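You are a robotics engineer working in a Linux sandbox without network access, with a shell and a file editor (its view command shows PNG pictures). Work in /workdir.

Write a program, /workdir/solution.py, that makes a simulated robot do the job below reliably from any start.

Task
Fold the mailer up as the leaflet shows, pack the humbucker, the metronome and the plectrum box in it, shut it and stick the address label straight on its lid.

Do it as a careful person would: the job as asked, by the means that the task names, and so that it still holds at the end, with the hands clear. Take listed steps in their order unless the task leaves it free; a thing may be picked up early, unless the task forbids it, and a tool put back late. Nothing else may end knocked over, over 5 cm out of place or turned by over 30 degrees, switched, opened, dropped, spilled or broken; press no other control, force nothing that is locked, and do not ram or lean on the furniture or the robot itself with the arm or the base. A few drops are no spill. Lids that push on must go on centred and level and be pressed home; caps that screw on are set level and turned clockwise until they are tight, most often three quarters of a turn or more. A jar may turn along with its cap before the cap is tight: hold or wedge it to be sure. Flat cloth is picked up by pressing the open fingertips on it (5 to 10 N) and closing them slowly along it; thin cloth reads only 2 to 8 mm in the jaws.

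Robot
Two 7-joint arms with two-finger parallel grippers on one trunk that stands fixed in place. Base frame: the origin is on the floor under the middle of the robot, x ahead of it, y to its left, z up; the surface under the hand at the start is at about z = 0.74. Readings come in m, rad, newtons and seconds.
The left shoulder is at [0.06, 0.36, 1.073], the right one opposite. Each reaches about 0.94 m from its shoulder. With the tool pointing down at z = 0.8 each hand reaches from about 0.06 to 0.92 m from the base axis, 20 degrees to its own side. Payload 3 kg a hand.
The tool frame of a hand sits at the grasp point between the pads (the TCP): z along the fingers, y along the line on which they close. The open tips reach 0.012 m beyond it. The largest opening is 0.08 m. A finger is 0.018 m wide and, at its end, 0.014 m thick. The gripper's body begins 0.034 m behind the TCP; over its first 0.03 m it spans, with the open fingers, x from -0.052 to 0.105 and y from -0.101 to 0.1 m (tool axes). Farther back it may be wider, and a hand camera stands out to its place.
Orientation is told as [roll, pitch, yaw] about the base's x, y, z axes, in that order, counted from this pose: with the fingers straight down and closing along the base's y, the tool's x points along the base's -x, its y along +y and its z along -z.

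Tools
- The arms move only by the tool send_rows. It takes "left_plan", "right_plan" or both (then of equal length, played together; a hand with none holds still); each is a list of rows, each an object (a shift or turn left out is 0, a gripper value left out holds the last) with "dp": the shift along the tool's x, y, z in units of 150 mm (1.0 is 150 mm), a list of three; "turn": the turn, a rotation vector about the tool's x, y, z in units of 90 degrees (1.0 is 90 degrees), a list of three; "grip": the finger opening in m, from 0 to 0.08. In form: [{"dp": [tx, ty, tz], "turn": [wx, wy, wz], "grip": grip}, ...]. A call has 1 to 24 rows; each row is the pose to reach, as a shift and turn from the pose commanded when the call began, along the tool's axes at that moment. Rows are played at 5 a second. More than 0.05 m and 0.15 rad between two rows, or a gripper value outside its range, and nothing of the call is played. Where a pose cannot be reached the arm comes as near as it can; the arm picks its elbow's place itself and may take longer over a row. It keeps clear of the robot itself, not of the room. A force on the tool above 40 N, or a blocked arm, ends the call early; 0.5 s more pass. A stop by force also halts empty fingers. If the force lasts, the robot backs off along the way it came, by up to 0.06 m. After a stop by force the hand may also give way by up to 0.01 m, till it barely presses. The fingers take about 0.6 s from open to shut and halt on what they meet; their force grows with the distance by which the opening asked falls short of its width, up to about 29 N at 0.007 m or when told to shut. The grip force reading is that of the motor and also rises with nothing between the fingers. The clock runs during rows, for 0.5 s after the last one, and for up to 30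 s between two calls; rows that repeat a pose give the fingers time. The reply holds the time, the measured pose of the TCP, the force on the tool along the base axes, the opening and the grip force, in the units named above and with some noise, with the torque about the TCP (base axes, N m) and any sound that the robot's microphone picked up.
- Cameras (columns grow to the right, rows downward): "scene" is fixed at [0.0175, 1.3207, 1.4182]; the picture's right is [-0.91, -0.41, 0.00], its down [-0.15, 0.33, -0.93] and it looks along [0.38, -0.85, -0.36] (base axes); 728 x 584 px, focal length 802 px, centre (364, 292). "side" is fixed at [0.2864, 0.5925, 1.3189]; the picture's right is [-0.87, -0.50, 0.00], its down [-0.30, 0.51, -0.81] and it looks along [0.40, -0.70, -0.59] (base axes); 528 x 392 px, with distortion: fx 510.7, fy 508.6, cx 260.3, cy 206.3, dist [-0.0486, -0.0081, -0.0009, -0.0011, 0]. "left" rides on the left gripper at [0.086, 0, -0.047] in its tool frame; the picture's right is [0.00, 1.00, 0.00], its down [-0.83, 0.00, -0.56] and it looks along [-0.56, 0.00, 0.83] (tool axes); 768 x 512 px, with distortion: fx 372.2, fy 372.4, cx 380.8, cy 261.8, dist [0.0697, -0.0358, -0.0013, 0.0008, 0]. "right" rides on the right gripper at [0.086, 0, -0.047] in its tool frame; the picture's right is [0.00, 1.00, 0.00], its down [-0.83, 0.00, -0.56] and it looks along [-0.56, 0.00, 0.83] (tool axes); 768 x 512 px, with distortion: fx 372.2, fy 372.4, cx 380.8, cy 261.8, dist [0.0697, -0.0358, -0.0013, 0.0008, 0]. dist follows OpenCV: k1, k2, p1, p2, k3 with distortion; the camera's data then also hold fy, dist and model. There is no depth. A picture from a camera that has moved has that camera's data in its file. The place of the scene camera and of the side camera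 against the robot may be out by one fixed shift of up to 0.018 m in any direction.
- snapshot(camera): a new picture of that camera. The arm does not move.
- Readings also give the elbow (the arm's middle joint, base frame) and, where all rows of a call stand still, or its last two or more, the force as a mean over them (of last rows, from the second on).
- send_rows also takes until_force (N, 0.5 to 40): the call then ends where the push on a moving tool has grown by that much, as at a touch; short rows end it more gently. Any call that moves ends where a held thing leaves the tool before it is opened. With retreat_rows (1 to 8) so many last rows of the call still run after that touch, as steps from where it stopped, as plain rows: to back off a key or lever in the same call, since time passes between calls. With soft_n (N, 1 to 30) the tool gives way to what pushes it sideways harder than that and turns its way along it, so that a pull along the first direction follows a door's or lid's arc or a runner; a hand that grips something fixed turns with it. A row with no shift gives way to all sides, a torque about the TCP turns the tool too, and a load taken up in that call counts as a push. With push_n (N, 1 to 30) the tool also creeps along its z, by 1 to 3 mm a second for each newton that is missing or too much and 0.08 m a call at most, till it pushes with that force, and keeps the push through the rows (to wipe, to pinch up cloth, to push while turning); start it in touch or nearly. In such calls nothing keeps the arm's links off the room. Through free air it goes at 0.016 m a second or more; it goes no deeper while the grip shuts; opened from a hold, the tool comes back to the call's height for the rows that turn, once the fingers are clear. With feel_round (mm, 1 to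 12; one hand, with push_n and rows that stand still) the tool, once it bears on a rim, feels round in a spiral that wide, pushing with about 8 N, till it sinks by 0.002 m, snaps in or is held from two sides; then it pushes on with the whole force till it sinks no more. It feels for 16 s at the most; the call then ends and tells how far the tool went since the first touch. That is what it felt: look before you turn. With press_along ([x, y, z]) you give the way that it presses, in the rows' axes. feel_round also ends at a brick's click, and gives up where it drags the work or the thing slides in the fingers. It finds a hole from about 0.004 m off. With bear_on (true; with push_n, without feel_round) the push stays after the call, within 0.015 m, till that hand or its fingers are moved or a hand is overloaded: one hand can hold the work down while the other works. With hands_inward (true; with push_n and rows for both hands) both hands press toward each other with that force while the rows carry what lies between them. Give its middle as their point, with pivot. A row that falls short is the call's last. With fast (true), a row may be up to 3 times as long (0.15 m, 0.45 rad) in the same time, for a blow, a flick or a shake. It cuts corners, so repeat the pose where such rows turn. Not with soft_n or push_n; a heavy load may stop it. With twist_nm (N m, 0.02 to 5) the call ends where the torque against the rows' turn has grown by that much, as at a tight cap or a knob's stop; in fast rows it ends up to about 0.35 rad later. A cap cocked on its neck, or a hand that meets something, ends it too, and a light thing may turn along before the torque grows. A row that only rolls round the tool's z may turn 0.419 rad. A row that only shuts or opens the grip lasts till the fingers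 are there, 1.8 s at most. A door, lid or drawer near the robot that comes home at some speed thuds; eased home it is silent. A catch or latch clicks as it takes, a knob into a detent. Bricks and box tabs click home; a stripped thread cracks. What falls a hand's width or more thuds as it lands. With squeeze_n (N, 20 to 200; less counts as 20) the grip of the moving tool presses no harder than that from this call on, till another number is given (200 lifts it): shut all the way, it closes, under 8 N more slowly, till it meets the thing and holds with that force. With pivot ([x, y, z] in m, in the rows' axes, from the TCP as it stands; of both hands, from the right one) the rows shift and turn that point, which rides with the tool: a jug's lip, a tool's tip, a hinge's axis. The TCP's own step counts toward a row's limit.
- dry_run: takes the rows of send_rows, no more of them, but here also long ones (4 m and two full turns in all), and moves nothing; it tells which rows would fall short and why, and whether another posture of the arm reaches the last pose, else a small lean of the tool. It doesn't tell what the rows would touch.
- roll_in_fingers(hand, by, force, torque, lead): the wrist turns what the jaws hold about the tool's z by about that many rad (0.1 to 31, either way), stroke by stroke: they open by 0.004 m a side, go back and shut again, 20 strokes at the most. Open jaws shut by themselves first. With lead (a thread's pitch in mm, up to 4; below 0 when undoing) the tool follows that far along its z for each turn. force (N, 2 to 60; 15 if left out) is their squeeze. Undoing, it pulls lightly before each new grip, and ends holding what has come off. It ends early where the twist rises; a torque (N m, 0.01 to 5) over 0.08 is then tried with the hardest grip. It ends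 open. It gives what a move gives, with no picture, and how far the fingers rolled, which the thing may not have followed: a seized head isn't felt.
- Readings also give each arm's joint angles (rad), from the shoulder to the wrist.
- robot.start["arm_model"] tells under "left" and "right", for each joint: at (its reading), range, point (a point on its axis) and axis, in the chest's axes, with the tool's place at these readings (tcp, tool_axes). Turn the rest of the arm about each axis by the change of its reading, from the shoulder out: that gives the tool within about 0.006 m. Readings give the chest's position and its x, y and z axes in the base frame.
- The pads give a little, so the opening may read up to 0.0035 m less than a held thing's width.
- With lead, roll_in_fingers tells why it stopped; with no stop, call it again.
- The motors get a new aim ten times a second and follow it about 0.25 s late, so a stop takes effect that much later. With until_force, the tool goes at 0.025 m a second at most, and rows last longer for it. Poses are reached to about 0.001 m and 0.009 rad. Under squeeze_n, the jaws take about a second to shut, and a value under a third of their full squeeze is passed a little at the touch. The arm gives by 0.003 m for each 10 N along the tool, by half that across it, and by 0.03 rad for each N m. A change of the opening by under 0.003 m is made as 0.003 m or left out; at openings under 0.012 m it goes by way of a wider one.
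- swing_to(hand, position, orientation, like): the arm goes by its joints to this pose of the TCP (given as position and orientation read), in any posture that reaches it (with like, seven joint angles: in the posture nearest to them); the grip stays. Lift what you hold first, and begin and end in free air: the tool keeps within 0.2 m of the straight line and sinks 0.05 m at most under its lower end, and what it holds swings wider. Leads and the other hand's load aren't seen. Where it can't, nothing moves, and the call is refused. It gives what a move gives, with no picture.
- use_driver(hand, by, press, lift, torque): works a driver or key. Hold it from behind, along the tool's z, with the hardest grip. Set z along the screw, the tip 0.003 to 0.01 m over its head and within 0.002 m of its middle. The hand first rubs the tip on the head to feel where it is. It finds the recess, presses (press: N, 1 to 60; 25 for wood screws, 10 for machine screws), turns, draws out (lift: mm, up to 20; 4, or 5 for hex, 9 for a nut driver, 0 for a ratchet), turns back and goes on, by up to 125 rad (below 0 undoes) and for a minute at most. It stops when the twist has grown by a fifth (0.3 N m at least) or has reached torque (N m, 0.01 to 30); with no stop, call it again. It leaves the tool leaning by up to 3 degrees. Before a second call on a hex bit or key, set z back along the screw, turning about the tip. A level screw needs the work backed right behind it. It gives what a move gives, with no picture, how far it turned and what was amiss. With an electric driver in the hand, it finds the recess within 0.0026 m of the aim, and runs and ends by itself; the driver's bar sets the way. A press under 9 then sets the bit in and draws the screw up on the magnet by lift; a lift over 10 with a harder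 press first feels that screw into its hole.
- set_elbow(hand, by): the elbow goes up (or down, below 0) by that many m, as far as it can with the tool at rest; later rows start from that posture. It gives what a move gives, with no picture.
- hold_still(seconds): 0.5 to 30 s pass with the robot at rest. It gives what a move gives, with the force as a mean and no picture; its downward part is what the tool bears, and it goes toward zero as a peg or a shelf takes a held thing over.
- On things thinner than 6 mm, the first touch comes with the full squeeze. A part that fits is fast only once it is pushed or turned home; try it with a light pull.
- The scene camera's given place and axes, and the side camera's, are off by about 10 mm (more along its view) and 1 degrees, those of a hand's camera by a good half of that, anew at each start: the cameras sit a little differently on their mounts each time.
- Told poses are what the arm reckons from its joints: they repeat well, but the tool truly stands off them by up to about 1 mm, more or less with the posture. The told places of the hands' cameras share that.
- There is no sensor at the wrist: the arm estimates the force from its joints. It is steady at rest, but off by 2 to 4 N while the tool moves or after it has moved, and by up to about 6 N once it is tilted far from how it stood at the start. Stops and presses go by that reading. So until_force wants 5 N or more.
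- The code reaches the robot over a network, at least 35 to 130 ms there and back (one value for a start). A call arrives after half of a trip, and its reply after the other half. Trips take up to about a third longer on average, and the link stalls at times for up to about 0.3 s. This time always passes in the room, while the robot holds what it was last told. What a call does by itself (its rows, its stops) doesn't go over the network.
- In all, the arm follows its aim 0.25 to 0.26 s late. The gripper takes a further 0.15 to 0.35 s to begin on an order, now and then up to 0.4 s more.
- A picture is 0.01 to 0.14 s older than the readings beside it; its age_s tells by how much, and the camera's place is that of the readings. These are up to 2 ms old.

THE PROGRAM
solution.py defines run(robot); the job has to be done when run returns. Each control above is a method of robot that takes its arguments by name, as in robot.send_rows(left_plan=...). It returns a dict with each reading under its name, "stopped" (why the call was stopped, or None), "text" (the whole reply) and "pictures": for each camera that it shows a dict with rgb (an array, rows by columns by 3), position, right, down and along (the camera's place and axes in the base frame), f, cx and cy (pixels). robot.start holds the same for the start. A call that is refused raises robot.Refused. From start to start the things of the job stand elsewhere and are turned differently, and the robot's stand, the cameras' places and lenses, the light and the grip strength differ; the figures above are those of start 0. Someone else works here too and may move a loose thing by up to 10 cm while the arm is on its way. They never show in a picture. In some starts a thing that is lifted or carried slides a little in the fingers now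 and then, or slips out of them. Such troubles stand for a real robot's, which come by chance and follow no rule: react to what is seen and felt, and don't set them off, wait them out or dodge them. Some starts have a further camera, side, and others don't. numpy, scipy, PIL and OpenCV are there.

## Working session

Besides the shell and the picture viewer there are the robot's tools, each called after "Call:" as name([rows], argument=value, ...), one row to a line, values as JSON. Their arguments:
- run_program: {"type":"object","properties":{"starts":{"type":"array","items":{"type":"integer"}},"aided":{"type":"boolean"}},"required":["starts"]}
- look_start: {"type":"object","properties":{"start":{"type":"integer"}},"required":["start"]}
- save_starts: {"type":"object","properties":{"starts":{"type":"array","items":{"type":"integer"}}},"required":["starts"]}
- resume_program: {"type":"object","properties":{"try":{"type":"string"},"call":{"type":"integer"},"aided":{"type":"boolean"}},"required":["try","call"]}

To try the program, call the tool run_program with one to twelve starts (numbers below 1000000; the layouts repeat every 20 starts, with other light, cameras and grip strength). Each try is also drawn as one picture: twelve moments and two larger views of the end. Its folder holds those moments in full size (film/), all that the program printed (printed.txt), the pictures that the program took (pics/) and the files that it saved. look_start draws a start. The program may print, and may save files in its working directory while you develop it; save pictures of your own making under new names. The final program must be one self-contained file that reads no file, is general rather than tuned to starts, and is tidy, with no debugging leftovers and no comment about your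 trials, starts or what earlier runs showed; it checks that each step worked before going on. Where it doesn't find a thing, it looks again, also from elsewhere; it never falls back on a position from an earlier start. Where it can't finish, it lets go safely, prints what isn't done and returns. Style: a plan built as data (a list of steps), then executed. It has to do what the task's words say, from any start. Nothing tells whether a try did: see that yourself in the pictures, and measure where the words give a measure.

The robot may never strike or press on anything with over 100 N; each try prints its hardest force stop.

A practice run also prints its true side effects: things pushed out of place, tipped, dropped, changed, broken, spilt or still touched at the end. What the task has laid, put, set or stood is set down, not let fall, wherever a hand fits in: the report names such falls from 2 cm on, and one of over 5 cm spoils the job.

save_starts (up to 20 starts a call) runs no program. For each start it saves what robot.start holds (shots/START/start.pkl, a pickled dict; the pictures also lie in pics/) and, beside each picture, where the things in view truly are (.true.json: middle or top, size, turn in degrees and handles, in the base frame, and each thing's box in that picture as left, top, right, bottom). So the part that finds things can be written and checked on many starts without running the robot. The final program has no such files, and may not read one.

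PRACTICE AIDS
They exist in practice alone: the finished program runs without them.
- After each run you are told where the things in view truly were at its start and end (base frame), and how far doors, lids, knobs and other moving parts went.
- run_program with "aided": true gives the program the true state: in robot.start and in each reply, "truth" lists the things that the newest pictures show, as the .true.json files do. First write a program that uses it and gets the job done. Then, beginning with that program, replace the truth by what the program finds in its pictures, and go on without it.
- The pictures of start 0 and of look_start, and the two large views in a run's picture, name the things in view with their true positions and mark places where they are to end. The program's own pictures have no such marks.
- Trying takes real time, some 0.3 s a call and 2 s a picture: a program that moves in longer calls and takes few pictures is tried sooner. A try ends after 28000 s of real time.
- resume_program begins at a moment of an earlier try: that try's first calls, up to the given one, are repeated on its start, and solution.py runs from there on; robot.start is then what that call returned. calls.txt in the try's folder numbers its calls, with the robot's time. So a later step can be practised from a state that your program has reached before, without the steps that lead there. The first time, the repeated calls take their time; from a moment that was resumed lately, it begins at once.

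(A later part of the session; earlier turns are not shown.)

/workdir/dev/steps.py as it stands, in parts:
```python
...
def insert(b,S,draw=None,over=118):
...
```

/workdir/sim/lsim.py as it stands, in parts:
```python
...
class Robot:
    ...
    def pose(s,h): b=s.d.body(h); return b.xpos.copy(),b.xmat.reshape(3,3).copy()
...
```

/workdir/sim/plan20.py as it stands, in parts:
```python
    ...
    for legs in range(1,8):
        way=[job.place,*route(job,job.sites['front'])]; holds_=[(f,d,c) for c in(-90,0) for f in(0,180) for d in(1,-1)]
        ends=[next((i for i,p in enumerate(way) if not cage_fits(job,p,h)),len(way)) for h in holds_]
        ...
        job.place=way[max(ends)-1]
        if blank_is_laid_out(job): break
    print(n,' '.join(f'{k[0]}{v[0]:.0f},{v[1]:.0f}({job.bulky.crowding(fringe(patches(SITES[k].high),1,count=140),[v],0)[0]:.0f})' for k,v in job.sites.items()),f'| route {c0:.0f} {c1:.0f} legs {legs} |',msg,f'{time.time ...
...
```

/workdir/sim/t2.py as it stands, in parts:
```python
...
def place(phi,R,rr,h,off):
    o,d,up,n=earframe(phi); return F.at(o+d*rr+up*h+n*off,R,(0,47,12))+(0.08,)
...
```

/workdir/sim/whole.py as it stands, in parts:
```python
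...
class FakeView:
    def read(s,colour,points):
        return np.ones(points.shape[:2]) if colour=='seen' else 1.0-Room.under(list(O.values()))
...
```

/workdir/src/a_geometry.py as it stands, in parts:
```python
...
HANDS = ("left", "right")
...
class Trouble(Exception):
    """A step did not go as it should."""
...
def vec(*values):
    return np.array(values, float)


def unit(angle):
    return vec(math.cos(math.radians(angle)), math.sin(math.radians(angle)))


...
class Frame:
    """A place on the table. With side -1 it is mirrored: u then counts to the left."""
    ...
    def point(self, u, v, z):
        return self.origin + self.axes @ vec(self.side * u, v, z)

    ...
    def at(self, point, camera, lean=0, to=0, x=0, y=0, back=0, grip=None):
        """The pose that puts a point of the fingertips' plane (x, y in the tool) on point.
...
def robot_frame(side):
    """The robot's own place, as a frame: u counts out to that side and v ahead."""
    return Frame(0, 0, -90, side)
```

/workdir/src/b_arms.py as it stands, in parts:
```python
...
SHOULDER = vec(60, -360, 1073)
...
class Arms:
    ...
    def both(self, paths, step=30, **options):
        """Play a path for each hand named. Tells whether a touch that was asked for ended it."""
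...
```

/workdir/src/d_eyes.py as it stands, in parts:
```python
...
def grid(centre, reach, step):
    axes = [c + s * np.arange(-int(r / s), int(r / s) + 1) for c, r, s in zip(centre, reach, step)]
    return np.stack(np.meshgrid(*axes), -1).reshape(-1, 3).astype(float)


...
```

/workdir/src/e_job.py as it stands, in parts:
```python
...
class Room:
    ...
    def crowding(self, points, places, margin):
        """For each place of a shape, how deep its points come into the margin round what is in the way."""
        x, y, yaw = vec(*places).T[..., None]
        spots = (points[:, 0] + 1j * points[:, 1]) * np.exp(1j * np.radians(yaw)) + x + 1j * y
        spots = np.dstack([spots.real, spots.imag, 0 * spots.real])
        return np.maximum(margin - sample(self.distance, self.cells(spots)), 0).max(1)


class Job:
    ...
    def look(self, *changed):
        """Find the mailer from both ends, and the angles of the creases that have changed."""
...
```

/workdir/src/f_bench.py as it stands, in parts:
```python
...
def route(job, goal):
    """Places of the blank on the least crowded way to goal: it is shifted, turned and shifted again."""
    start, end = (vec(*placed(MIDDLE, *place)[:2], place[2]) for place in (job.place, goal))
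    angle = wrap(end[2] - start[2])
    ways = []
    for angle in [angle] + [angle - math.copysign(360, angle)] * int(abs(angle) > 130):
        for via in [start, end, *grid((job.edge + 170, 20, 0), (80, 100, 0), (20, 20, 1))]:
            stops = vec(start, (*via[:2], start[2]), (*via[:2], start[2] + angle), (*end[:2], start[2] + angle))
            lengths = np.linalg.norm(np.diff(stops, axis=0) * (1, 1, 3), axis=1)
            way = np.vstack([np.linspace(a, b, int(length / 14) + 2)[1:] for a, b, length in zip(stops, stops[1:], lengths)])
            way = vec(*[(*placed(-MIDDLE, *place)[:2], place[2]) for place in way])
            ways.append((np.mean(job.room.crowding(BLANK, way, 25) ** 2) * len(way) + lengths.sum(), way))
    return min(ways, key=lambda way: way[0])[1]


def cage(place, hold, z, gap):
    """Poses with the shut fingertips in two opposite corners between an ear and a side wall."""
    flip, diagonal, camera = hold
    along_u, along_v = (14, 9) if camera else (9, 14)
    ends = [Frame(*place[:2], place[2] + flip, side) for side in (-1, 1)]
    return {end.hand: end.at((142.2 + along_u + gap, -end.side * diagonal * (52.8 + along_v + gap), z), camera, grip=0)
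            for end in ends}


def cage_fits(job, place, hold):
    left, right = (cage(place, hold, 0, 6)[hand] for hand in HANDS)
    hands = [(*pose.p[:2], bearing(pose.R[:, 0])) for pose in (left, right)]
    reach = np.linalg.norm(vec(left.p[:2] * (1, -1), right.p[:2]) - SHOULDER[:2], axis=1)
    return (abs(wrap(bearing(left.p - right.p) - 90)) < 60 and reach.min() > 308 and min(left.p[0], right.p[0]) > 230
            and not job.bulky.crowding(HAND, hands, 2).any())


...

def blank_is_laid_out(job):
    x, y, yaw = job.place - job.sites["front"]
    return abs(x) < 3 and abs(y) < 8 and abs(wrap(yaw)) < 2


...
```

View /workdir/v/a.png

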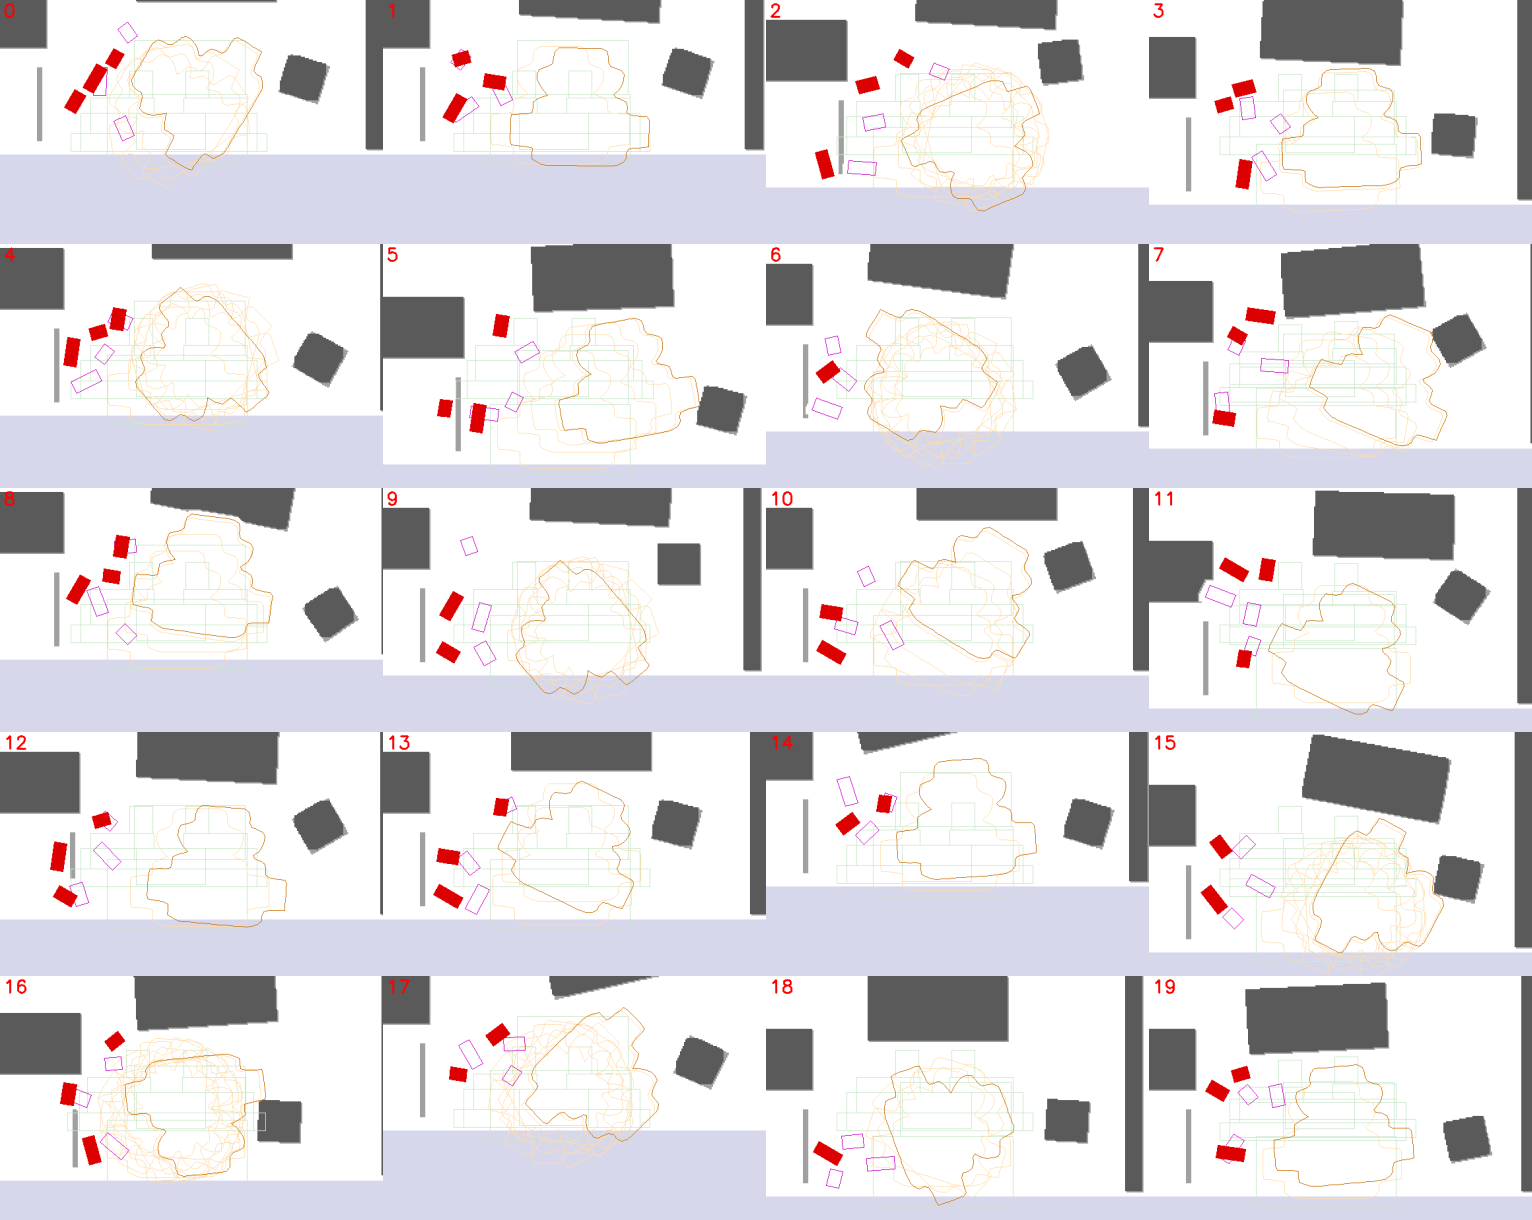

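```bash
cd /workdir; python3 - <<'EOF'
def sub(f,a,b):
    s=open(f).read(); assert s.count(a)==1,(f,a,s.count(a)); open(f,'w').write(s.replace(a,b))
f='/workdir/src/f_bench.py'
sub(f,'- 90)) < 60 and','- 90)) < 80 and')
sub(f,'grid((job.edge + 170, 20, 0), (80, 100, 0), (20, 20, 1))','grid((max(job.edge + 180, 480), 0, 0), (60, 100, 0), (20, 20, 1))')
sub('/workdir/sim/plan20.py',"        if blank_is_laid_out(job): break","        msg+=f' {holds_[np.argmax(ends)]}{job.place.round()}'\n        if blank_is_laid_out(job): break")
EOF
time python3 sim/plan20.py | sed 's/.*| route/route/' | cut -c1-330 | cat -n
```

```text
     1	route 0 0 legs -1 |  ple>0 hum>0 met>0 1s
     2	route 0 0 legs 1 |  pick ple 2 ple>0 met>0 hum>0 (0, 1, -90)[525.  40. -90.] 0s
     3	route 0 0 legs 4 |  ple>0 met>0 hum>0 (180, 1, 0)[529. -32. 131.] (180, -1, -90)[522. -26. 145.] (180, 1, 0)[495. -21. 192.] (0, -1, -90)[425.  40. 270.] 2s
     4	route 0 0 legs 1 |  met>0 ple>0 hum>0 (0, 1, -90)[375.  40. -90.] 1s
     5	route 0 0 legs 3 |  met>0 ple>0 hum>0 (180, -1, -90)[567. -78. -11.] (0, 1, -90)[554. -72. -34.] (0, -1, -90)[475.  40. -90.] 1s
     6	route 0 0 legs 7 |  met>0 ple>0 hum>0 (0, -1, -90)[366. -10. -90.] (0, -1, -90)[366. -10. -90.] (0, -1, -90)[366. -10. -90.] (0, -1, -90)[366. -10. -90.] (0, -1, -90)[366. -10. -90.] (0, -1, -90)[366. -10. -90.] (0, -1, -90)[366. -10. -90.] 1s
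     7	route 0 0 legs 2 |  met>0 (180, -1, -90)[454.   5. -11.] (0, 1, -90)[425.  40. -90.] 1s
     8	route 5 0 legs 2 |  pick ple 22 ple>0 hum>0 met>0 (0, -1, -90)[379.  16. -90.] (0, 1, -90)[375.  40. -90.] 1s
     9	route 0 0 legs 1 |  met>0 hum>0 ple>0 (0, 1, -90)[475.  40. -90.] 1s
    10	route 0 0 legs 7 |  hum>0 met>0 (180, -1, -90)[479. -69. -11.] (180, -1, -90)[479. -69. -11.] (180, -1, -90)[479. -69. -11.] (180, -1, -90)[479. -69. -11.] (180, -1, -90)[479. -69. -11.] (180, -1, -90)[479. -69. -11.] (180, -1, -90)[479. -69. -11.] 1s
    11	route 0 0 legs 1 |  met>0 hum>0 (0, 1, -90)[425.  40. -90.] 0s
    12	route 0 0 legs 7 |  hum>0 met>0 ple>0 (0, -1, -90)[371.  -6. -90.] (0, 1, -90)[353.  13. -90.] (0, 1, -90)[353.  13. -90.] (0, 1, -90)[353.  13. -90.] (0, 1, -90)[353.  13. -90.] (0, 1, -90)[353.  13. -90.] (0, 1, -90)[353.  13. -90.] 1s
    13	route 0 0 legs 1 |  ple>0 hum>0 met>0 (0, 1, -90)[425.  40. -90.] 1s
    14	route 0 0 legs 1 |  ple>0 met>0 hum>0 (0, 1, -90)[425.  40. -90.] 1s
    15	route 0 0 legs 1 |  ple>0 met>0 (0, 1, -90)[525.  40. -90.] 0s
    16	route 0 0 legs -1 |  met>0 hum>0 1s
    17	route 0 0 legs 7 |  pick ple 8 ple>0 pick met 7 met>0 hum>0 (180, -1, -90)[530. 100. 123.] (180, 1, 0)[504. 116. 174.] (180, 1, 0)[504. 116. 174.] (180, 1, 0)[504. 116. 174.] (180, 1, 0)[504. 116. 174.] (180, 1, 0)[504. 116. 174.] (180, 1, 0)[504. 116. 174.] 2s
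    18	route 0 0 legs 2 |  met>0 ple>0 (180, 1, 0)[553.  75. 193.] (0, -1, -90)[525.  40. 270.] 1s
    19	route 0 0 legs 2 |  hum>0 (0, -1, -90)[399.  50. -90.] (0, 1, -90)[325.  40. -90.] 0s
    20	route 0 0 legs 1 |  ple>0 met>0 hum>0 (0, 1, -90)[325.  40. -90.] 1s
real	0m17.328s
user	0m17.145s
sys	0m0.730s
```

```bash
cd /workdir; python3 - <<'EOF'
def sub(f,a,b):
    s=open(f).read(); assert s.count(a)==1,(f,a,s.count(a)); open(f,'w').write(s.replace(a,b))
def between(f,a,b,new):
    s=open(f).read(); i=s.index(a); j=s.index(b,i) if b else len(s); open(f,'w').write(s[:i]+new+s[j:])
f='/workdir/src/f_bench.py'
between(f,'def cage(place','def blank_is_laid_out','''def cage(place, corner, headings, z, gap):
    """Poses with the shut fingertips in two opposite corners between an ear and a side wall.

    The signs in corner tell which of them the right hand takes.
    """
    poses = {}
    for side, hand in zip((-1, 1), HANDS):
        c, s = np.abs(unit(side * headings[hand] - 90 - place[2]))
        tip = side * vec(*corner) * (142.2 + 14 * c + 9 * s + gap, 52.8 + 9 * c + 14 * s + gap)
        x, y, _ = Frame(*place).point(*tip, 0)
        poses[hand] = robot_frame(side).at((-side * y, x, z), headings[hand] - 90, grip=0)
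    return poses


def cage_reach(job, way, corner, heading):
    """For each hand, how many places of the way it can follow with that heading."""
    poses = [cage(place, corner, dict.fromkeys(HANDS, heading), 0, 6) for place in way]
    left, right = (vec(*[pose[hand].p[:2] for pose in poses]) for hand in HANDS)
    counts = {}
    for side, hand, tips in zip((-1, 1), HANDS, (left, right)):
        x, y = (tips * (1, side) - SHOULDER[:2]).T
        fits = (left - right)[:, 1] > 50
        fits &= (np.hypot(x, y) > 295) & (x > 170) & (np.degrees(np.arctan2(y, x)) - heading < 106)
        fits &= job.bulky.crowding(HAND, np.insert(tips, 2, 180 + side * heading, 1), 4) == 0
        counts[hand] = np.append(fits, False).argmin()
    return counts


def next_leg(job):
    """The hold that takes the blank farthest on its way, and that part of the way."""
    way, legs = [job.place, *route(job, job.sites["front"])], []
    for corner in ((1, -1), (1, 1), (-1, 1), (-1, -1)):
        reach = {heading: cage_reach(job, way, corner, heading) for heading in (0, 90, -90, 45, -45)}
        count = min(max(counts[hand] for counts in reach.values()) for hand in HANDS)
        headings = {hand: next(heading for heading in reach if reach[heading][hand] >= count) for hand in HANDS}
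        legs.append((corner, headings, way[:count]))
    return max(legs, key=lambda leg: len(leg[2]))


def lay_out_blank(job):
    """Move the flat blank between two fingertips until it lies square at the table's edge."""
    arms = job.arms

    def move(*stages, **options):
        poses = [cage(place, corner, headings, z, gap) for place, z, gap in stages]
        return arms.both({hand: [pose[hand] for pose in poses] for hand in HANDS}, **options)

    job.look()
    for _ in range(7):
        if blank_is_laid_out(job):
            return
        corner, headings, way = next_leg(job)
        if len(way) < 2:
            raise Trouble("there is no room for the hands at the blank")
        move((way[0], 90, 6), (way[0], 10, 6), step=45)
        if not move((way[0], 0.9, 6), step=3, until_force=7):
            move(*[(place, 0.9, 1.5) for place in way], step=15)
            job.place = way[-1]
        move((job.place, 1.5, 5), (job.place, 90, 5))
        job.look()


''')
sub(f,'np.linspace(a, b, int(length / 14) + 2)[1:]','np.linspace(a, b, math.ceil(length / 14) + 1)[1:]')
between('/workdir/sim/plan20.py',"        way=[job.place,*route","        if blank_is_laid_out","""        corner,headings,way=next_leg(job)
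        if len(way)<2: legs=-legs; break
        job.place=way[-1]; msg+=f' {corner}{list(headings.values())}{job.place.round()}'
""")
EOF
time python3 sim/plan20.py | sed 's/f[0-9].*| route/route/' | cut -c1-330
```

```text
0 route 0 0 legs 3 |  ple>0 hum>0 met>0 (1, -1)[0, -90][581. -40. -31.] (1, -1)[0, -90][570. -30. -54.] (1, -1)[0, 90][525.  40. -90.] 1s
1 route 0 0 legs 1 |  pick ple 2 ple>0 met>0 hum>0 (1, -1)[0, 0][525.  40. -90.] 0s
2 route 0 0 legs 2 |  ple>0 met>0 hum>0 (-1, 1)[0, -45][492. -21. 196.] (1, 1)[0, 0][425.  40. 270.] 2s
3 route 0 0 legs 1 |  met>0 ple>0 hum>0 (1, -1)[0, 0][375.  40. -90.] 1s
4 route 0 0 legs 3 |  met>0 ple>0 hum>0 (-1, -1)[0, -45][564. -77. -16.] (1, -1)[0, -90][540. -54. -71.] (1, -1)[0, -45][475.  40. -90.] 1s
5 route 0 0 legs 2 |  met>0 ple>0 hum>0 (1, 1)[0, 0][358.  -0. -90.] (1, -1)[0, 0][325.  40. -90.] 1s
6 route 0 0 legs 2 |  met>0 (-1, -1)[0, 0][451.   5. -16.] (1, -1)[0, 0][425.  40. -90.] 1s
7 route 5 0 legs 2 |  pick ple 22 ple>0 hum>0 met>0 (1, 1)[0, 0][377.  28. -90.] (1, -1)[0, 0][375.  40. -90.] 1s
8 route 0 0 legs 1 |  met>0 hum>0 ple>0 (1, -1)[0, 0][475.  40. -90.] 0s
9 route 0 0 legs 2 |  hum>0 met>0 (-1, -1)[0, 0][476. -68. -16.] (1, -1)[0, -45][425.  40. -90.] 1s
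10 route 0 0 legs 1 |  met>0 hum>0 (1, -1)[0, 0][425.  40. -90.] 0s
11 route 0 0 legs 1 |  hum>0 met>0 ple>0 (1, -1)[0, 0][325.  40. -90.] 1s
12 route 0 0 legs 1 |  ple>0 hum>0 met>0 (1, -1)[0, 0][425.  40. -90.] 1s
13 route 0 0 legs 1 |  ple>0 met>0 hum>0 (1, -1)[0, 0][425.  40. -90.] 1s
14 route 0 0 legs 1 |  ple>0 met>0 (1, -1)[0, 0][525.  40. -90.] 0s
15 route 0 0 legs -1 |  met>0 hum>0 1s
16 route 0 0 legs 4 |  pick ple 8 ple>0 pick met 7 met>0 hum>0 (-1, -1)[0, 0][520. 110. 146.] (-1, 1)[0, 0][490. 114. 197.] (1, 1)[-45, 45][413.  57. 270.] (1, -1)[0, 0][375.  40. 270.] 2s
17 route 0 0 legs 2 |  met>0 ple>0 (-1, 1)[0, 0][553.  75. 193.] (1, 1)[0, 0][525.  40. 270.] 1s
18 route 0 0 legs 2 |  hum>0 (1, 1)[0, 0][387.  48. -90.] (1, -1)[0, 0][325.  40. -90.] 0s
19 route 0 0 legs 1 |  ple>0 met>0 hum>0 (1, -1)[0, 0][325.  40. -90.] 1s
real	0m16.416s
user	0m16.196s
sys	0m0.740s
```

```bash
cd /workdir; ls; wc -l src/*.py; cat build.sh; cat src/a_geometry.py src/b_arms.py
```

```text
build.sh
dev
dump.py
last.sh
pics
runs
shots
sim
solution.py
src
start0
v
  106 src/a_geometry.py
  158 src/b_arms.py
   92 src/c_model.py
  262 src/d_eyes.py
   97 src/e_job.py
  270 src/f_bench.py
  238 src/g_fold.py
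  147 src/h_pack.py
  109 src/i_label.py
   53 src/j_plan.py
   63 src/x_dev.py
   10 src/x_survey.py
 1605 total
#!/bin/bash
# build.sh [dev files...] : concatenates the sources (and dev files) into solution.py
cd /workdir; cat src/[a-j]_*.py "$@" > solution.py; python3 -c "import ast;ast.parse(open('solution.py').read())"
"""Fold a roll-end mailer, pack three things in it, shut it and label it.

Lengths are in mm and angles in degrees, except where they go to or come from the robot.
The mailer's frame has its origin under the middle of its floor: u runs along the front wall
(to the right, seen from the front), v towards the lid and z up.
"""
import math
import re
from collections import namedtuple

import cv2
import numpy as np
from scipy.optimize import least_squares
from scipy.spatial.transform import Rotation

HANDS = ("left", "right")
TABLE_Z = 740.0
TIP = 12.0                      # how far the fingertips reach beyond the TCP
DOWN = np.diag([-1.0, 1.0, -1.0])

Pose = namedtuple("Pose", "p R grip", defaults=(None,))


class Trouble(Exception):
    """A step did not go as it should."""


# ---------------------------------------------------------------- geometry

def vec(*values):
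    return np.array(values, float)


def unit(angle):
    return vec(math.cos(math.radians(angle)), math.sin(math.radians(angle)))


def bearing(d):
    return math.degrees(math.atan2(d[1], d[0]))


def wrap(angle, period=360):
    return (angle + period / 2) % period - period / 2


def turn(axis, angle=1.0):
    """Rotation by angle about axis, whose length scales the angle."""
    return cv2.Rodrigues(np.asarray(axis, float) * math.radians(angle))[0]


def spin(angle):
    return turn((0, 0, 1), angle)


def rotvec(R):
    return Rotation.from_matrix(R).as_rotvec()


def blend(table, x):
    """Interpolate the columns of a table at the value x of its first one."""
    table = np.array(table, float)
    return [np.interp(x, table[:, 0], column) for column in table[:, 1:].T]


def swivel(pose, centre, axis, angle):
    Q = turn(axis, angle)
    return Pose(centre + Q @ (pose.p - centre), Q @ pose.R, pose.grip)


def raised(pose, height):
    return pose._replace(p=pose.p + vec(0, 0, height))


class Frame:
    """A place on the table. With side -1 it is mirrored: u then counts to the left."""

    def __init__(self, x, y, yaw, side=1):
        self.x, self.y, self.yaw, self.side = x, y, yaw, side
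        self.origin, self.axes = vec(x, y, TABLE_Z), spin(yaw)
        self.hand, self.other = HANDS[::-side]

    def seen_from(self, side):
        return Frame(self.x, self.y, self.yaw, side)

    def point(self, u, v, z):
        return self.origin + self.axes @ vec(self.side * u, v, z)

    def local(self, p):
        return (np.asarray(p) - self.origin) @ self.axes * (self.side, 1, 1)

    def at(self, point, camera, lean=0, to=0, x=0, y=0, back=0, grip=None):
        """The pose that puts a point of the fingertips' plane (x, y in the tool) on point.

        The camera's side of the hand faces the bearing camera, the hand leans by lean towards
        the bearing to, and it is drawn back along its fingers by back.
        """
        if self.side < 0:
            camera, to = 180 - camera, 180 - to
        R = self.axes @ turn((*unit(to + 90), 0), lean) @ spin(camera + 180) @ DOWN
        return Pose(self.point(*point) - R @ vec(x, self.side * y, TIP + back), R, grip)


def robot_frame(side):
    """The robot's own place, as a frame: u counts out to that side and v ahead."""
    return Frame(0, 0, -90, side)


# ---------------------------------------------------------------- arms

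# Arm postures: joint angles of an arm that points straight ahead with its hand unturned.
POSTURES = {
    "upright": (0.3, 0.4, -0.3, 2.3, 0.0, 0.8, 0.0),
    "lean back": (-0.6, 0.4, 0.6, 2.6, -1.9, 0.55, 1.9),
    "lean out": (0.9, 0.5, -0.7, 2.4, 1.7, 0.4, -1.7),
}
SHOULDER = vec(60, -360, 1073)


def split(R, hand):
    """An orientation as a lean vector and a heading within the wrist's range, in rad."""
    up = -R[:, 2]
    axis = vec(-up[1], up[0], 0)
    size = np.linalg.norm(axis)
    lean = axis * math.atan2(size, up[2]) / max(size, 1e-9)
    level = cv2.Rodrigues(-lean)[0] @ R @ DOWN
    side = 1 if hand == "right" else -1
    heading = (side * math.atan2(level[1, 0], level[0, 0]) + 2.2) % (2 * math.pi) - 2.2
    return np.append(lean, side * heading)


def join(parts):
    return cv2.Rodrigues(parts[:3])[0] @ spin(math.degrees(parts[3])) @ DOWN


def skeleton(model, angles):
    """The tool's pose and the places of the joints, in the chest's frame (m), at these joint angles."""
    R, shift, joints = np.eye(3), np.zeros(3), []
    for at, point, axis, angle in zip(model["at"], model["point"], model["axis"], angles):
        joints.append(R @ point + shift)
        Q = turn(R @ axis, math.degrees(angle - at))
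        R, shift = Q @ R, Q @ (shift - joints[-1]) + joints[-1]
    return Pose(R @ model["tcp"] + shift, R @ np.transpose(model["tool_axes"])), np.array(joints)


class Arms:
    """Moves the hands through poses given in the base frame."""

    def __init__(self, robot):
        self.robot, self.reading, self.clicks = robot, robot.start, 0
        self.aim = {hand: self.pose(hand) for hand in HANDS}

    def call(self, control, **arguments):
        try:
            reply = getattr(self.robot, control)(**arguments)
        except self.robot.Refused as refusal:
            raise Trouble(f"{control} was refused: {refusal}") from None
        if "left_position" in reply:
            self.reading = reply
        self.clicks += "click" in reply["text"]
        return reply

    def pose(self, hand):
        R = Rotation.from_euler("xyz", self.reading[hand + "_orientation"]).as_matrix()
        return Pose(vec(*self.reading[hand + "_position"]) * 1000, R @ DOWN)

    def force(self, hand):
        return vec(*self.reading[hand + "_ft_force"])

    def opening(self, hand):
        return self.reading[hand + "_gripper_width"] * 1000

    def sync(self, hand):
        self.aim[hand] = self.pose(hand)

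    def wait(self, seconds):
        self.call("hold_still", seconds=seconds)

    def rows(self, paths, step):
        """Cut the paths into rows of equal number that the arms can play."""
        rows = {hand: [] for hand in paths}
        last = {hand: self.aim[hand] for hand in paths}
        for i in range(max(map(len, paths.values()))):
            goal = {hand: path[min(i, len(path) - 1)] for hand, path in paths.items()}
            start = {hand: split(last[hand].R, hand) for hand in paths}
            change = {hand: split(goal[hand].R, hand) - start[hand] for hand in paths}
            count = math.ceil(max(
                max(np.linalg.norm(goal[hand].p - last[hand].p) / step,
                    np.linalg.norm(change[hand]) / 0.12,
                    np.linalg.norm(rotvec(last[hand].R.T @ goal[hand].R)) / 0.12)
                for hand in paths) - 1e-6)
            for t in np.linspace(0, 1, max(count, 1) + 1)[1:]:
                for hand in paths:
                    p = last[hand].p + (goal[hand].p - last[hand].p) * t
                    rows[hand].append(Pose(p, join(start[hand] + change[hand] * t), goal[hand].grip))
            last = goal
        return rows

    def plan(self, hand, poses):
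        p, R, _ = self.aim[hand]
        plan = []
        for pose in poses:
            row = {"dp": (R.T @ (pose.p - p) / 150).tolist(),
                   "turn": (rotvec(R.T @ pose.R) / (math.pi / 2)).tolist()}
            if pose.grip is not None:
                row["grip"] = float(np.clip(pose.grip, 0, 80)) / 1000
            plan.append(row)
        return plan

    def both(self, paths, step=30, **options):
        """Play a path for each hand named. Tells whether a touch that was asked for ended it."""
        rows = self.rows(paths, step)
        while any(rows.values()):
            plans = {hand + "_plan": self.plan(hand, poses[:24]) for hand, poses in rows.items()}
            reply = self.call("send_rows", **plans, **options)
            stopped = reply["stopped"] or ""
            if "left the tool" in stopped:
                done = int(re.search(r"row (\d+)", reply["text"]).group(1)) - 1
                count = len(next(iter(rows.values())))
                rows = {hand: rows.get(hand, [self.aim[hand]] * count)[done:] for hand in HANDS}
                for hand in HANDS:
                    self.sync(hand)
                rows = self.rows(rows, step)
                continue
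            for hand, poses in rows.items():
                self.aim[hand] = poses[:24][-1]._replace(grip=None)
                del poses[:24]
            if stopped or "out of reach" in reply["text"]:
                for hand in paths:
                    self.sync(hand)
                if "as much as was asked" in stopped:
                    return True
                raise Trouble(stopped or "a pose is out of reach")
        return False

    def go(self, hand, *poses, **options):
        return self.both({hand: poses}, **options)

    def grip(self, hand, opening):
        self.go(hand, self.aim[hand]._replace(grip=opening))

    def joints_for(self, hand, pose, posture):
        """Joint angles like the posture's that reach the pose, off their limits and with the elbow kept in."""
        model, side = self.robot.start["arm_model"][hand], 1 if hand == "right" else -1
        low, high = np.transpose(model["range"])
        azimuth = math.radians(bearing(pose.p[:2] * (1, side) - SHOULDER[:2]))
        like = POSTURES[posture] + vec(azimuth, 0, 0, 0, 0, 0, azimuth - side * split(pose.R, hand)[3])

        def misfit(angles):
            tool, joints = skeleton(model, angles)
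            return np.hstack([300 * (tool.p - (pose.p - (0, 0, SHOULDER[2])) / 1000), 100 * rotvec(tool.R @ pose.R.T),
                              2 * np.maximum(0.35 - np.minimum(angles - low, high - angles), 0),
                              20 * max(-0.42 - side * joints[3, 1], 0), 0.3 * (angles - like)])

        return least_squares(misfit, np.clip(like, low + 0.1, high - 0.1), bounds=(low, high), max_nfev=40).x

    def swing(self, hand, pose, posture="upright"):
        """Go to a pose in free air by the joints, to end in the posture named."""
        like = self.joints_for(hand, pose, posture)
        self.call("swing_to", hand=hand, position=(pose.p / 1000).tolist(), like=like.tolist(),
                  orientation=Rotation.from_matrix(pose.R @ DOWN).as_euler("xyz").tolist())
        self.wait(0.5)
        self.sync(hand)
        self.go(hand, pose)
```

```bash
cd /workdir; cat src/c_model.py src/e_job.py
```

```text
# ---------------------------------------------------------------- the things of the job

CARD = 2.8                      # thickness of the card
HINGE = CARD / 2                # height of the creases in the flat blank
TOP = 55.6                      # height of the folded box
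# For each item: its length and width, the colour that tells it, how far that colour spreads round its
# middle, and the block that shows against the table (the humbucker's sides mirror the table).
Item = namedtuple("Item", "length width colour mark shown")
ITEMS = {
    "humbucker": Item(84, 38, "silver", (36, 8), (68.5, 37, 17, 18)),
    "metronome": Item(64, 40, "green", (8, 8), (62.5, 39, 0, 16)),
    "plectrum box": Item(50, 38, "red", (42, 30), (50, 38, 0, 17)),
}
LABEL = (80, 60)
FEEDER_TOP = 76.0


def oblong(u0, u1, v0, v1):
    return [(u0, v0), (u1, v0), (u1, v1), (u0, v1)]


def prism(outline, z0, z1):
    return np.array([(u, v, z) for z in (z0, z1) for u, v in outline], float)


def mailer_panels():
    """For each panel of the blank: its parent, a point on its crease, the crease's axis, its corners."""
    tuck = [(82, 204.1)] + [tuple((60, 228.3) + 22 * unit(a)) for a in range(0, 91, 15)]
    ear = [(95, 55), (138, 55), (142.2, 59), (142.2, 86.9), (117.5, 101.3), (95, 102.6)]
    wing = [(87, 106), (97, 110), (107, 116.5), (117.5, 128), (124.5, 139), (130, 150), (130, 182.2), (87, 197.5)]
    panels = {
        "floor": (None, (0, 0), (1, 0), oblong(-98.3, 98.3, -51.5, 51.5)),
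        "front wall": ("floor", (0, -51.5), (-1, 0), oblong(-95, 95, -104.5, -51.5)),
        "back wall": ("floor", (0, 51.5), (1, 0), oblong(-95, 95, 51.5, 104.4)),
        "lid": ("back wall", (0, 104.4), (1, 0), oblong(-87, 87, 104.4, 204.1)),
        "tuck flap": ("lid", (0, 204.1), (1, 0), tuck + [(-u, v) for u, v in tuck]),
    }
    for side, hand in zip((-1, 1), HANDS):
        for name, parent, crease, outline in (
                ("front ear", "front wall", 95, [(u, -v) for u, v in ear]),
                ("back ear", "back wall", 95, ear),
                ("lid wing", "lid", 87, wing),
                ("outer wall", "floor", 98.3, oblong(98.3, 151.1, -52.8, 52.8)),
                ("wall top", hand + " outer wall", 151.1, oblong(151.1, 158, -48.7, 48.7)),
                ("inner wall", hand + " wall top", 158, [(158, -48.7), (209, -45.4), (209, 45.4), (158, 48.7)])):
            panels[f"{hand} {name}"] = (parent, (side * crease, 0), (0, -side), [(side * u, v) for u, v in outline])
    return {name: (parent, vec(*point, HINGE), vec(*axis, 0), prism(outline, 0, CARD))
            for name, (parent, point, axis, outline) in panels.items()}


PANELS = mailer_panels()


def folded(angles):
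    """The mailer's panels as solids in its own frame, with its creases at these angles."""
    moves, solids = {None: (np.eye(3), np.zeros(3))}, []
    for name, (parent, point, axis, corners) in PANELS.items():
        R, shift = moves[parent]
        Q = turn(axis, angles.get(name, 0))
        R, shift = moves[name] = R @ Q, shift + R @ (point - Q @ point)
        solids.append(corners @ R.T + shift)
    return solids


def block(length, width, z0, z1):
    return prism(oblong(-length / 2, length / 2, -width / 2, width / 2), z0, z1)


def fringe(solids, margin, z=0, count=40):
    """Points at height z round the solids' footprint, that far outside it (inside, below 0)."""
    canvas = np.zeros((640, 640), np.uint8)
    for solid in solids:
        cv2.fillConvexPoly(canvas, cv2.convexHull(np.int32(solid[:, :2] + 320.5)), 1)
    canvas = cv2.morphologyEx(canvas, cv2.MORPH_CLOSE, np.ones((7, 7), np.uint8))
    disc = cv2.getStructuringElement(cv2.MORPH_ELLIPSE, (2 * abs(margin) + 1,) * 2)
    canvas = (cv2.dilate if margin > 0 else cv2.erode)(canvas, disc)
    line = max(cv2.findContours(canvas, cv2.RETR_EXTERNAL, cv2.CHAIN_APPROX_NONE)[0], key=len)[:, 0] - 320
    return np.insert(line[np.linspace(0, len(line), count, endpoint=False).astype(int)] * 1.0, 2, z, 1)


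def placed(points, x, y, yaw):
    return points @ spin(yaw).T + (x, y, TABLE_Z)


def mailer_at(place, angles):
    return [placed(solid, *place) for solid in folded(angles)]


FEEDER = prism(oblong(-62, 62, -8, 112), 0, FEEDER_TOP)           # in the frame of the label that it holds out
HAND = fringe([block(64, 202, 0, 0), prism(oblong(-52, 105, -20, 20), 0, 0)], 1, count=60)   # seen from above


# ---------------------------------------------------------------- the state of the job

class Room:
    """A map of how far each spot of the bench is from anything in the way."""

    CELL = 4
    SPOTS = np.insert(np.mgrid[100:1000:CELL, -700:700:CELL], 2, TABLE_Z, 0).transpose(1, 2, 0).astype(float)

    def __init__(self, blocked):
        self.blocked = blocked
        outside, inside = (cv2.distanceTransform(np.uint8(mask), cv2.DIST_L2, 5) for mask in (~blocked, blocked))
        self.distance = (outside - inside) * self.CELL

    @classmethod
    def cells(cls, points):
        return (points - cls.SPOTS[0, 0])[..., 1::-1] / cls.CELL

    @classmethod
    def under(cls, solids):
        mask = np.zeros(cls.SPOTS.shape[:2], np.uint8)
        for solid in solids:
            cv2.fillConvexPoly(mask, cv2.convexHull(np.int32(cls.cells(solid) + 0.5)), 1)
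        return mask > 0

    def with_(self, solids):
        return Room(self.blocked | self.under(solids))

    def crowding(self, points, places, margin):
        """For each place of a shape, how deep its points come into the margin round what is in the way."""
        x, y, yaw = vec(*places).T[..., None]
        spots = (points[:, 0] + 1j * points[:, 1]) * np.exp(1j * np.radians(yaw)) + x + 1j * y
        spots = np.dstack([spots.real, spots.imag, 0 * spots.real])
        return np.maximum(margin - sample(self.distance, self.cells(spots)), 0).max(1)


class Job:
    """The robot and what it knows of the bench."""

    def __init__(self, robot):
        self.arms = Arms(robot)
        self.cameras = {}
        self.place, self.angles = None, {}      # of the mailer
        self.items, self.label = {}, None       # where they were last seen
        self.edge, self.sites = None, {}
        self.room = self.bulky = None           # all that is in the way, and the bulky part of it
        self.latched, self.packed, self.labelled = set(), set(), False

    def box(self, side=1):
        return Frame(*self.place, side)

    def view(self, hand):
        picture = self.arms.call("snapshot", camera=hand)["pictures"][hand]
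        if hand not in self.cameras:
            self.cameras[hand] = Camera(picture)
        return View(self.cameras[hand], picture, self.arms.opening(hand))

    def views_from(self, poses):
        self.arms.both({hand: [pose] for hand, pose in poses.items()}, step=45)
        self.arms.wait(0.5)
        return [self.view(hand) for hand in poses]

    def look(self, *changed):
        """Find the mailer from both ends, and the angles of the creases that have changed."""
        views = []
        for ahead, height in ((0, 230), (-70, 300)):
            ends = [Frame(*self.place[:2], -90, side) for side in (-1, 1)]
            views += self.views_from({end.hand: station(end, ahead, height) for end in ends})
            place, angles, share = fit_mailer(views, self.place, self.angles, changed)
            if share < 0.6:
                moved = find_mailer(views, self.place, (126, 126, 36), self.angles)
                place, angles, share = fit_mailer(views, moved, self.angles, changed)
            if share > 0.6:
                self.place, self.angles = place, angles
                return
        raise Trouble("the mailer does not look as it should")

    def back_off(self):
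        """Let go gently and take both hands up and away."""
        arms = self.arms
        for hand in HANDS:
            arms.sync(hand)
            pose, opening = arms.aim[hand], arms.opening(hand) + 14
            back = pose._replace(p=pose.p - 60 * pose.R[:, 2])
            arms.go(hand, raised(pose, 3)._replace(grip=opening))
            arms.go(hand, raised(back, 10), raised(back, max(1020 - back.p[2], 10)), step=15)
        for side in (-1, 1):
            home = robot_frame(side)
            arms.swing(home.hand, home.at((240, 450, 290), -90, grip=80))


def station(end, ahead=0, height=230):
    """Where a hand waits and looks, beside its end of the mailer."""
    pose = end.at((200, ahead, height), 0, grip=80)
    pose.p[0] = max(pose.p[0], 400)
    return pose
```

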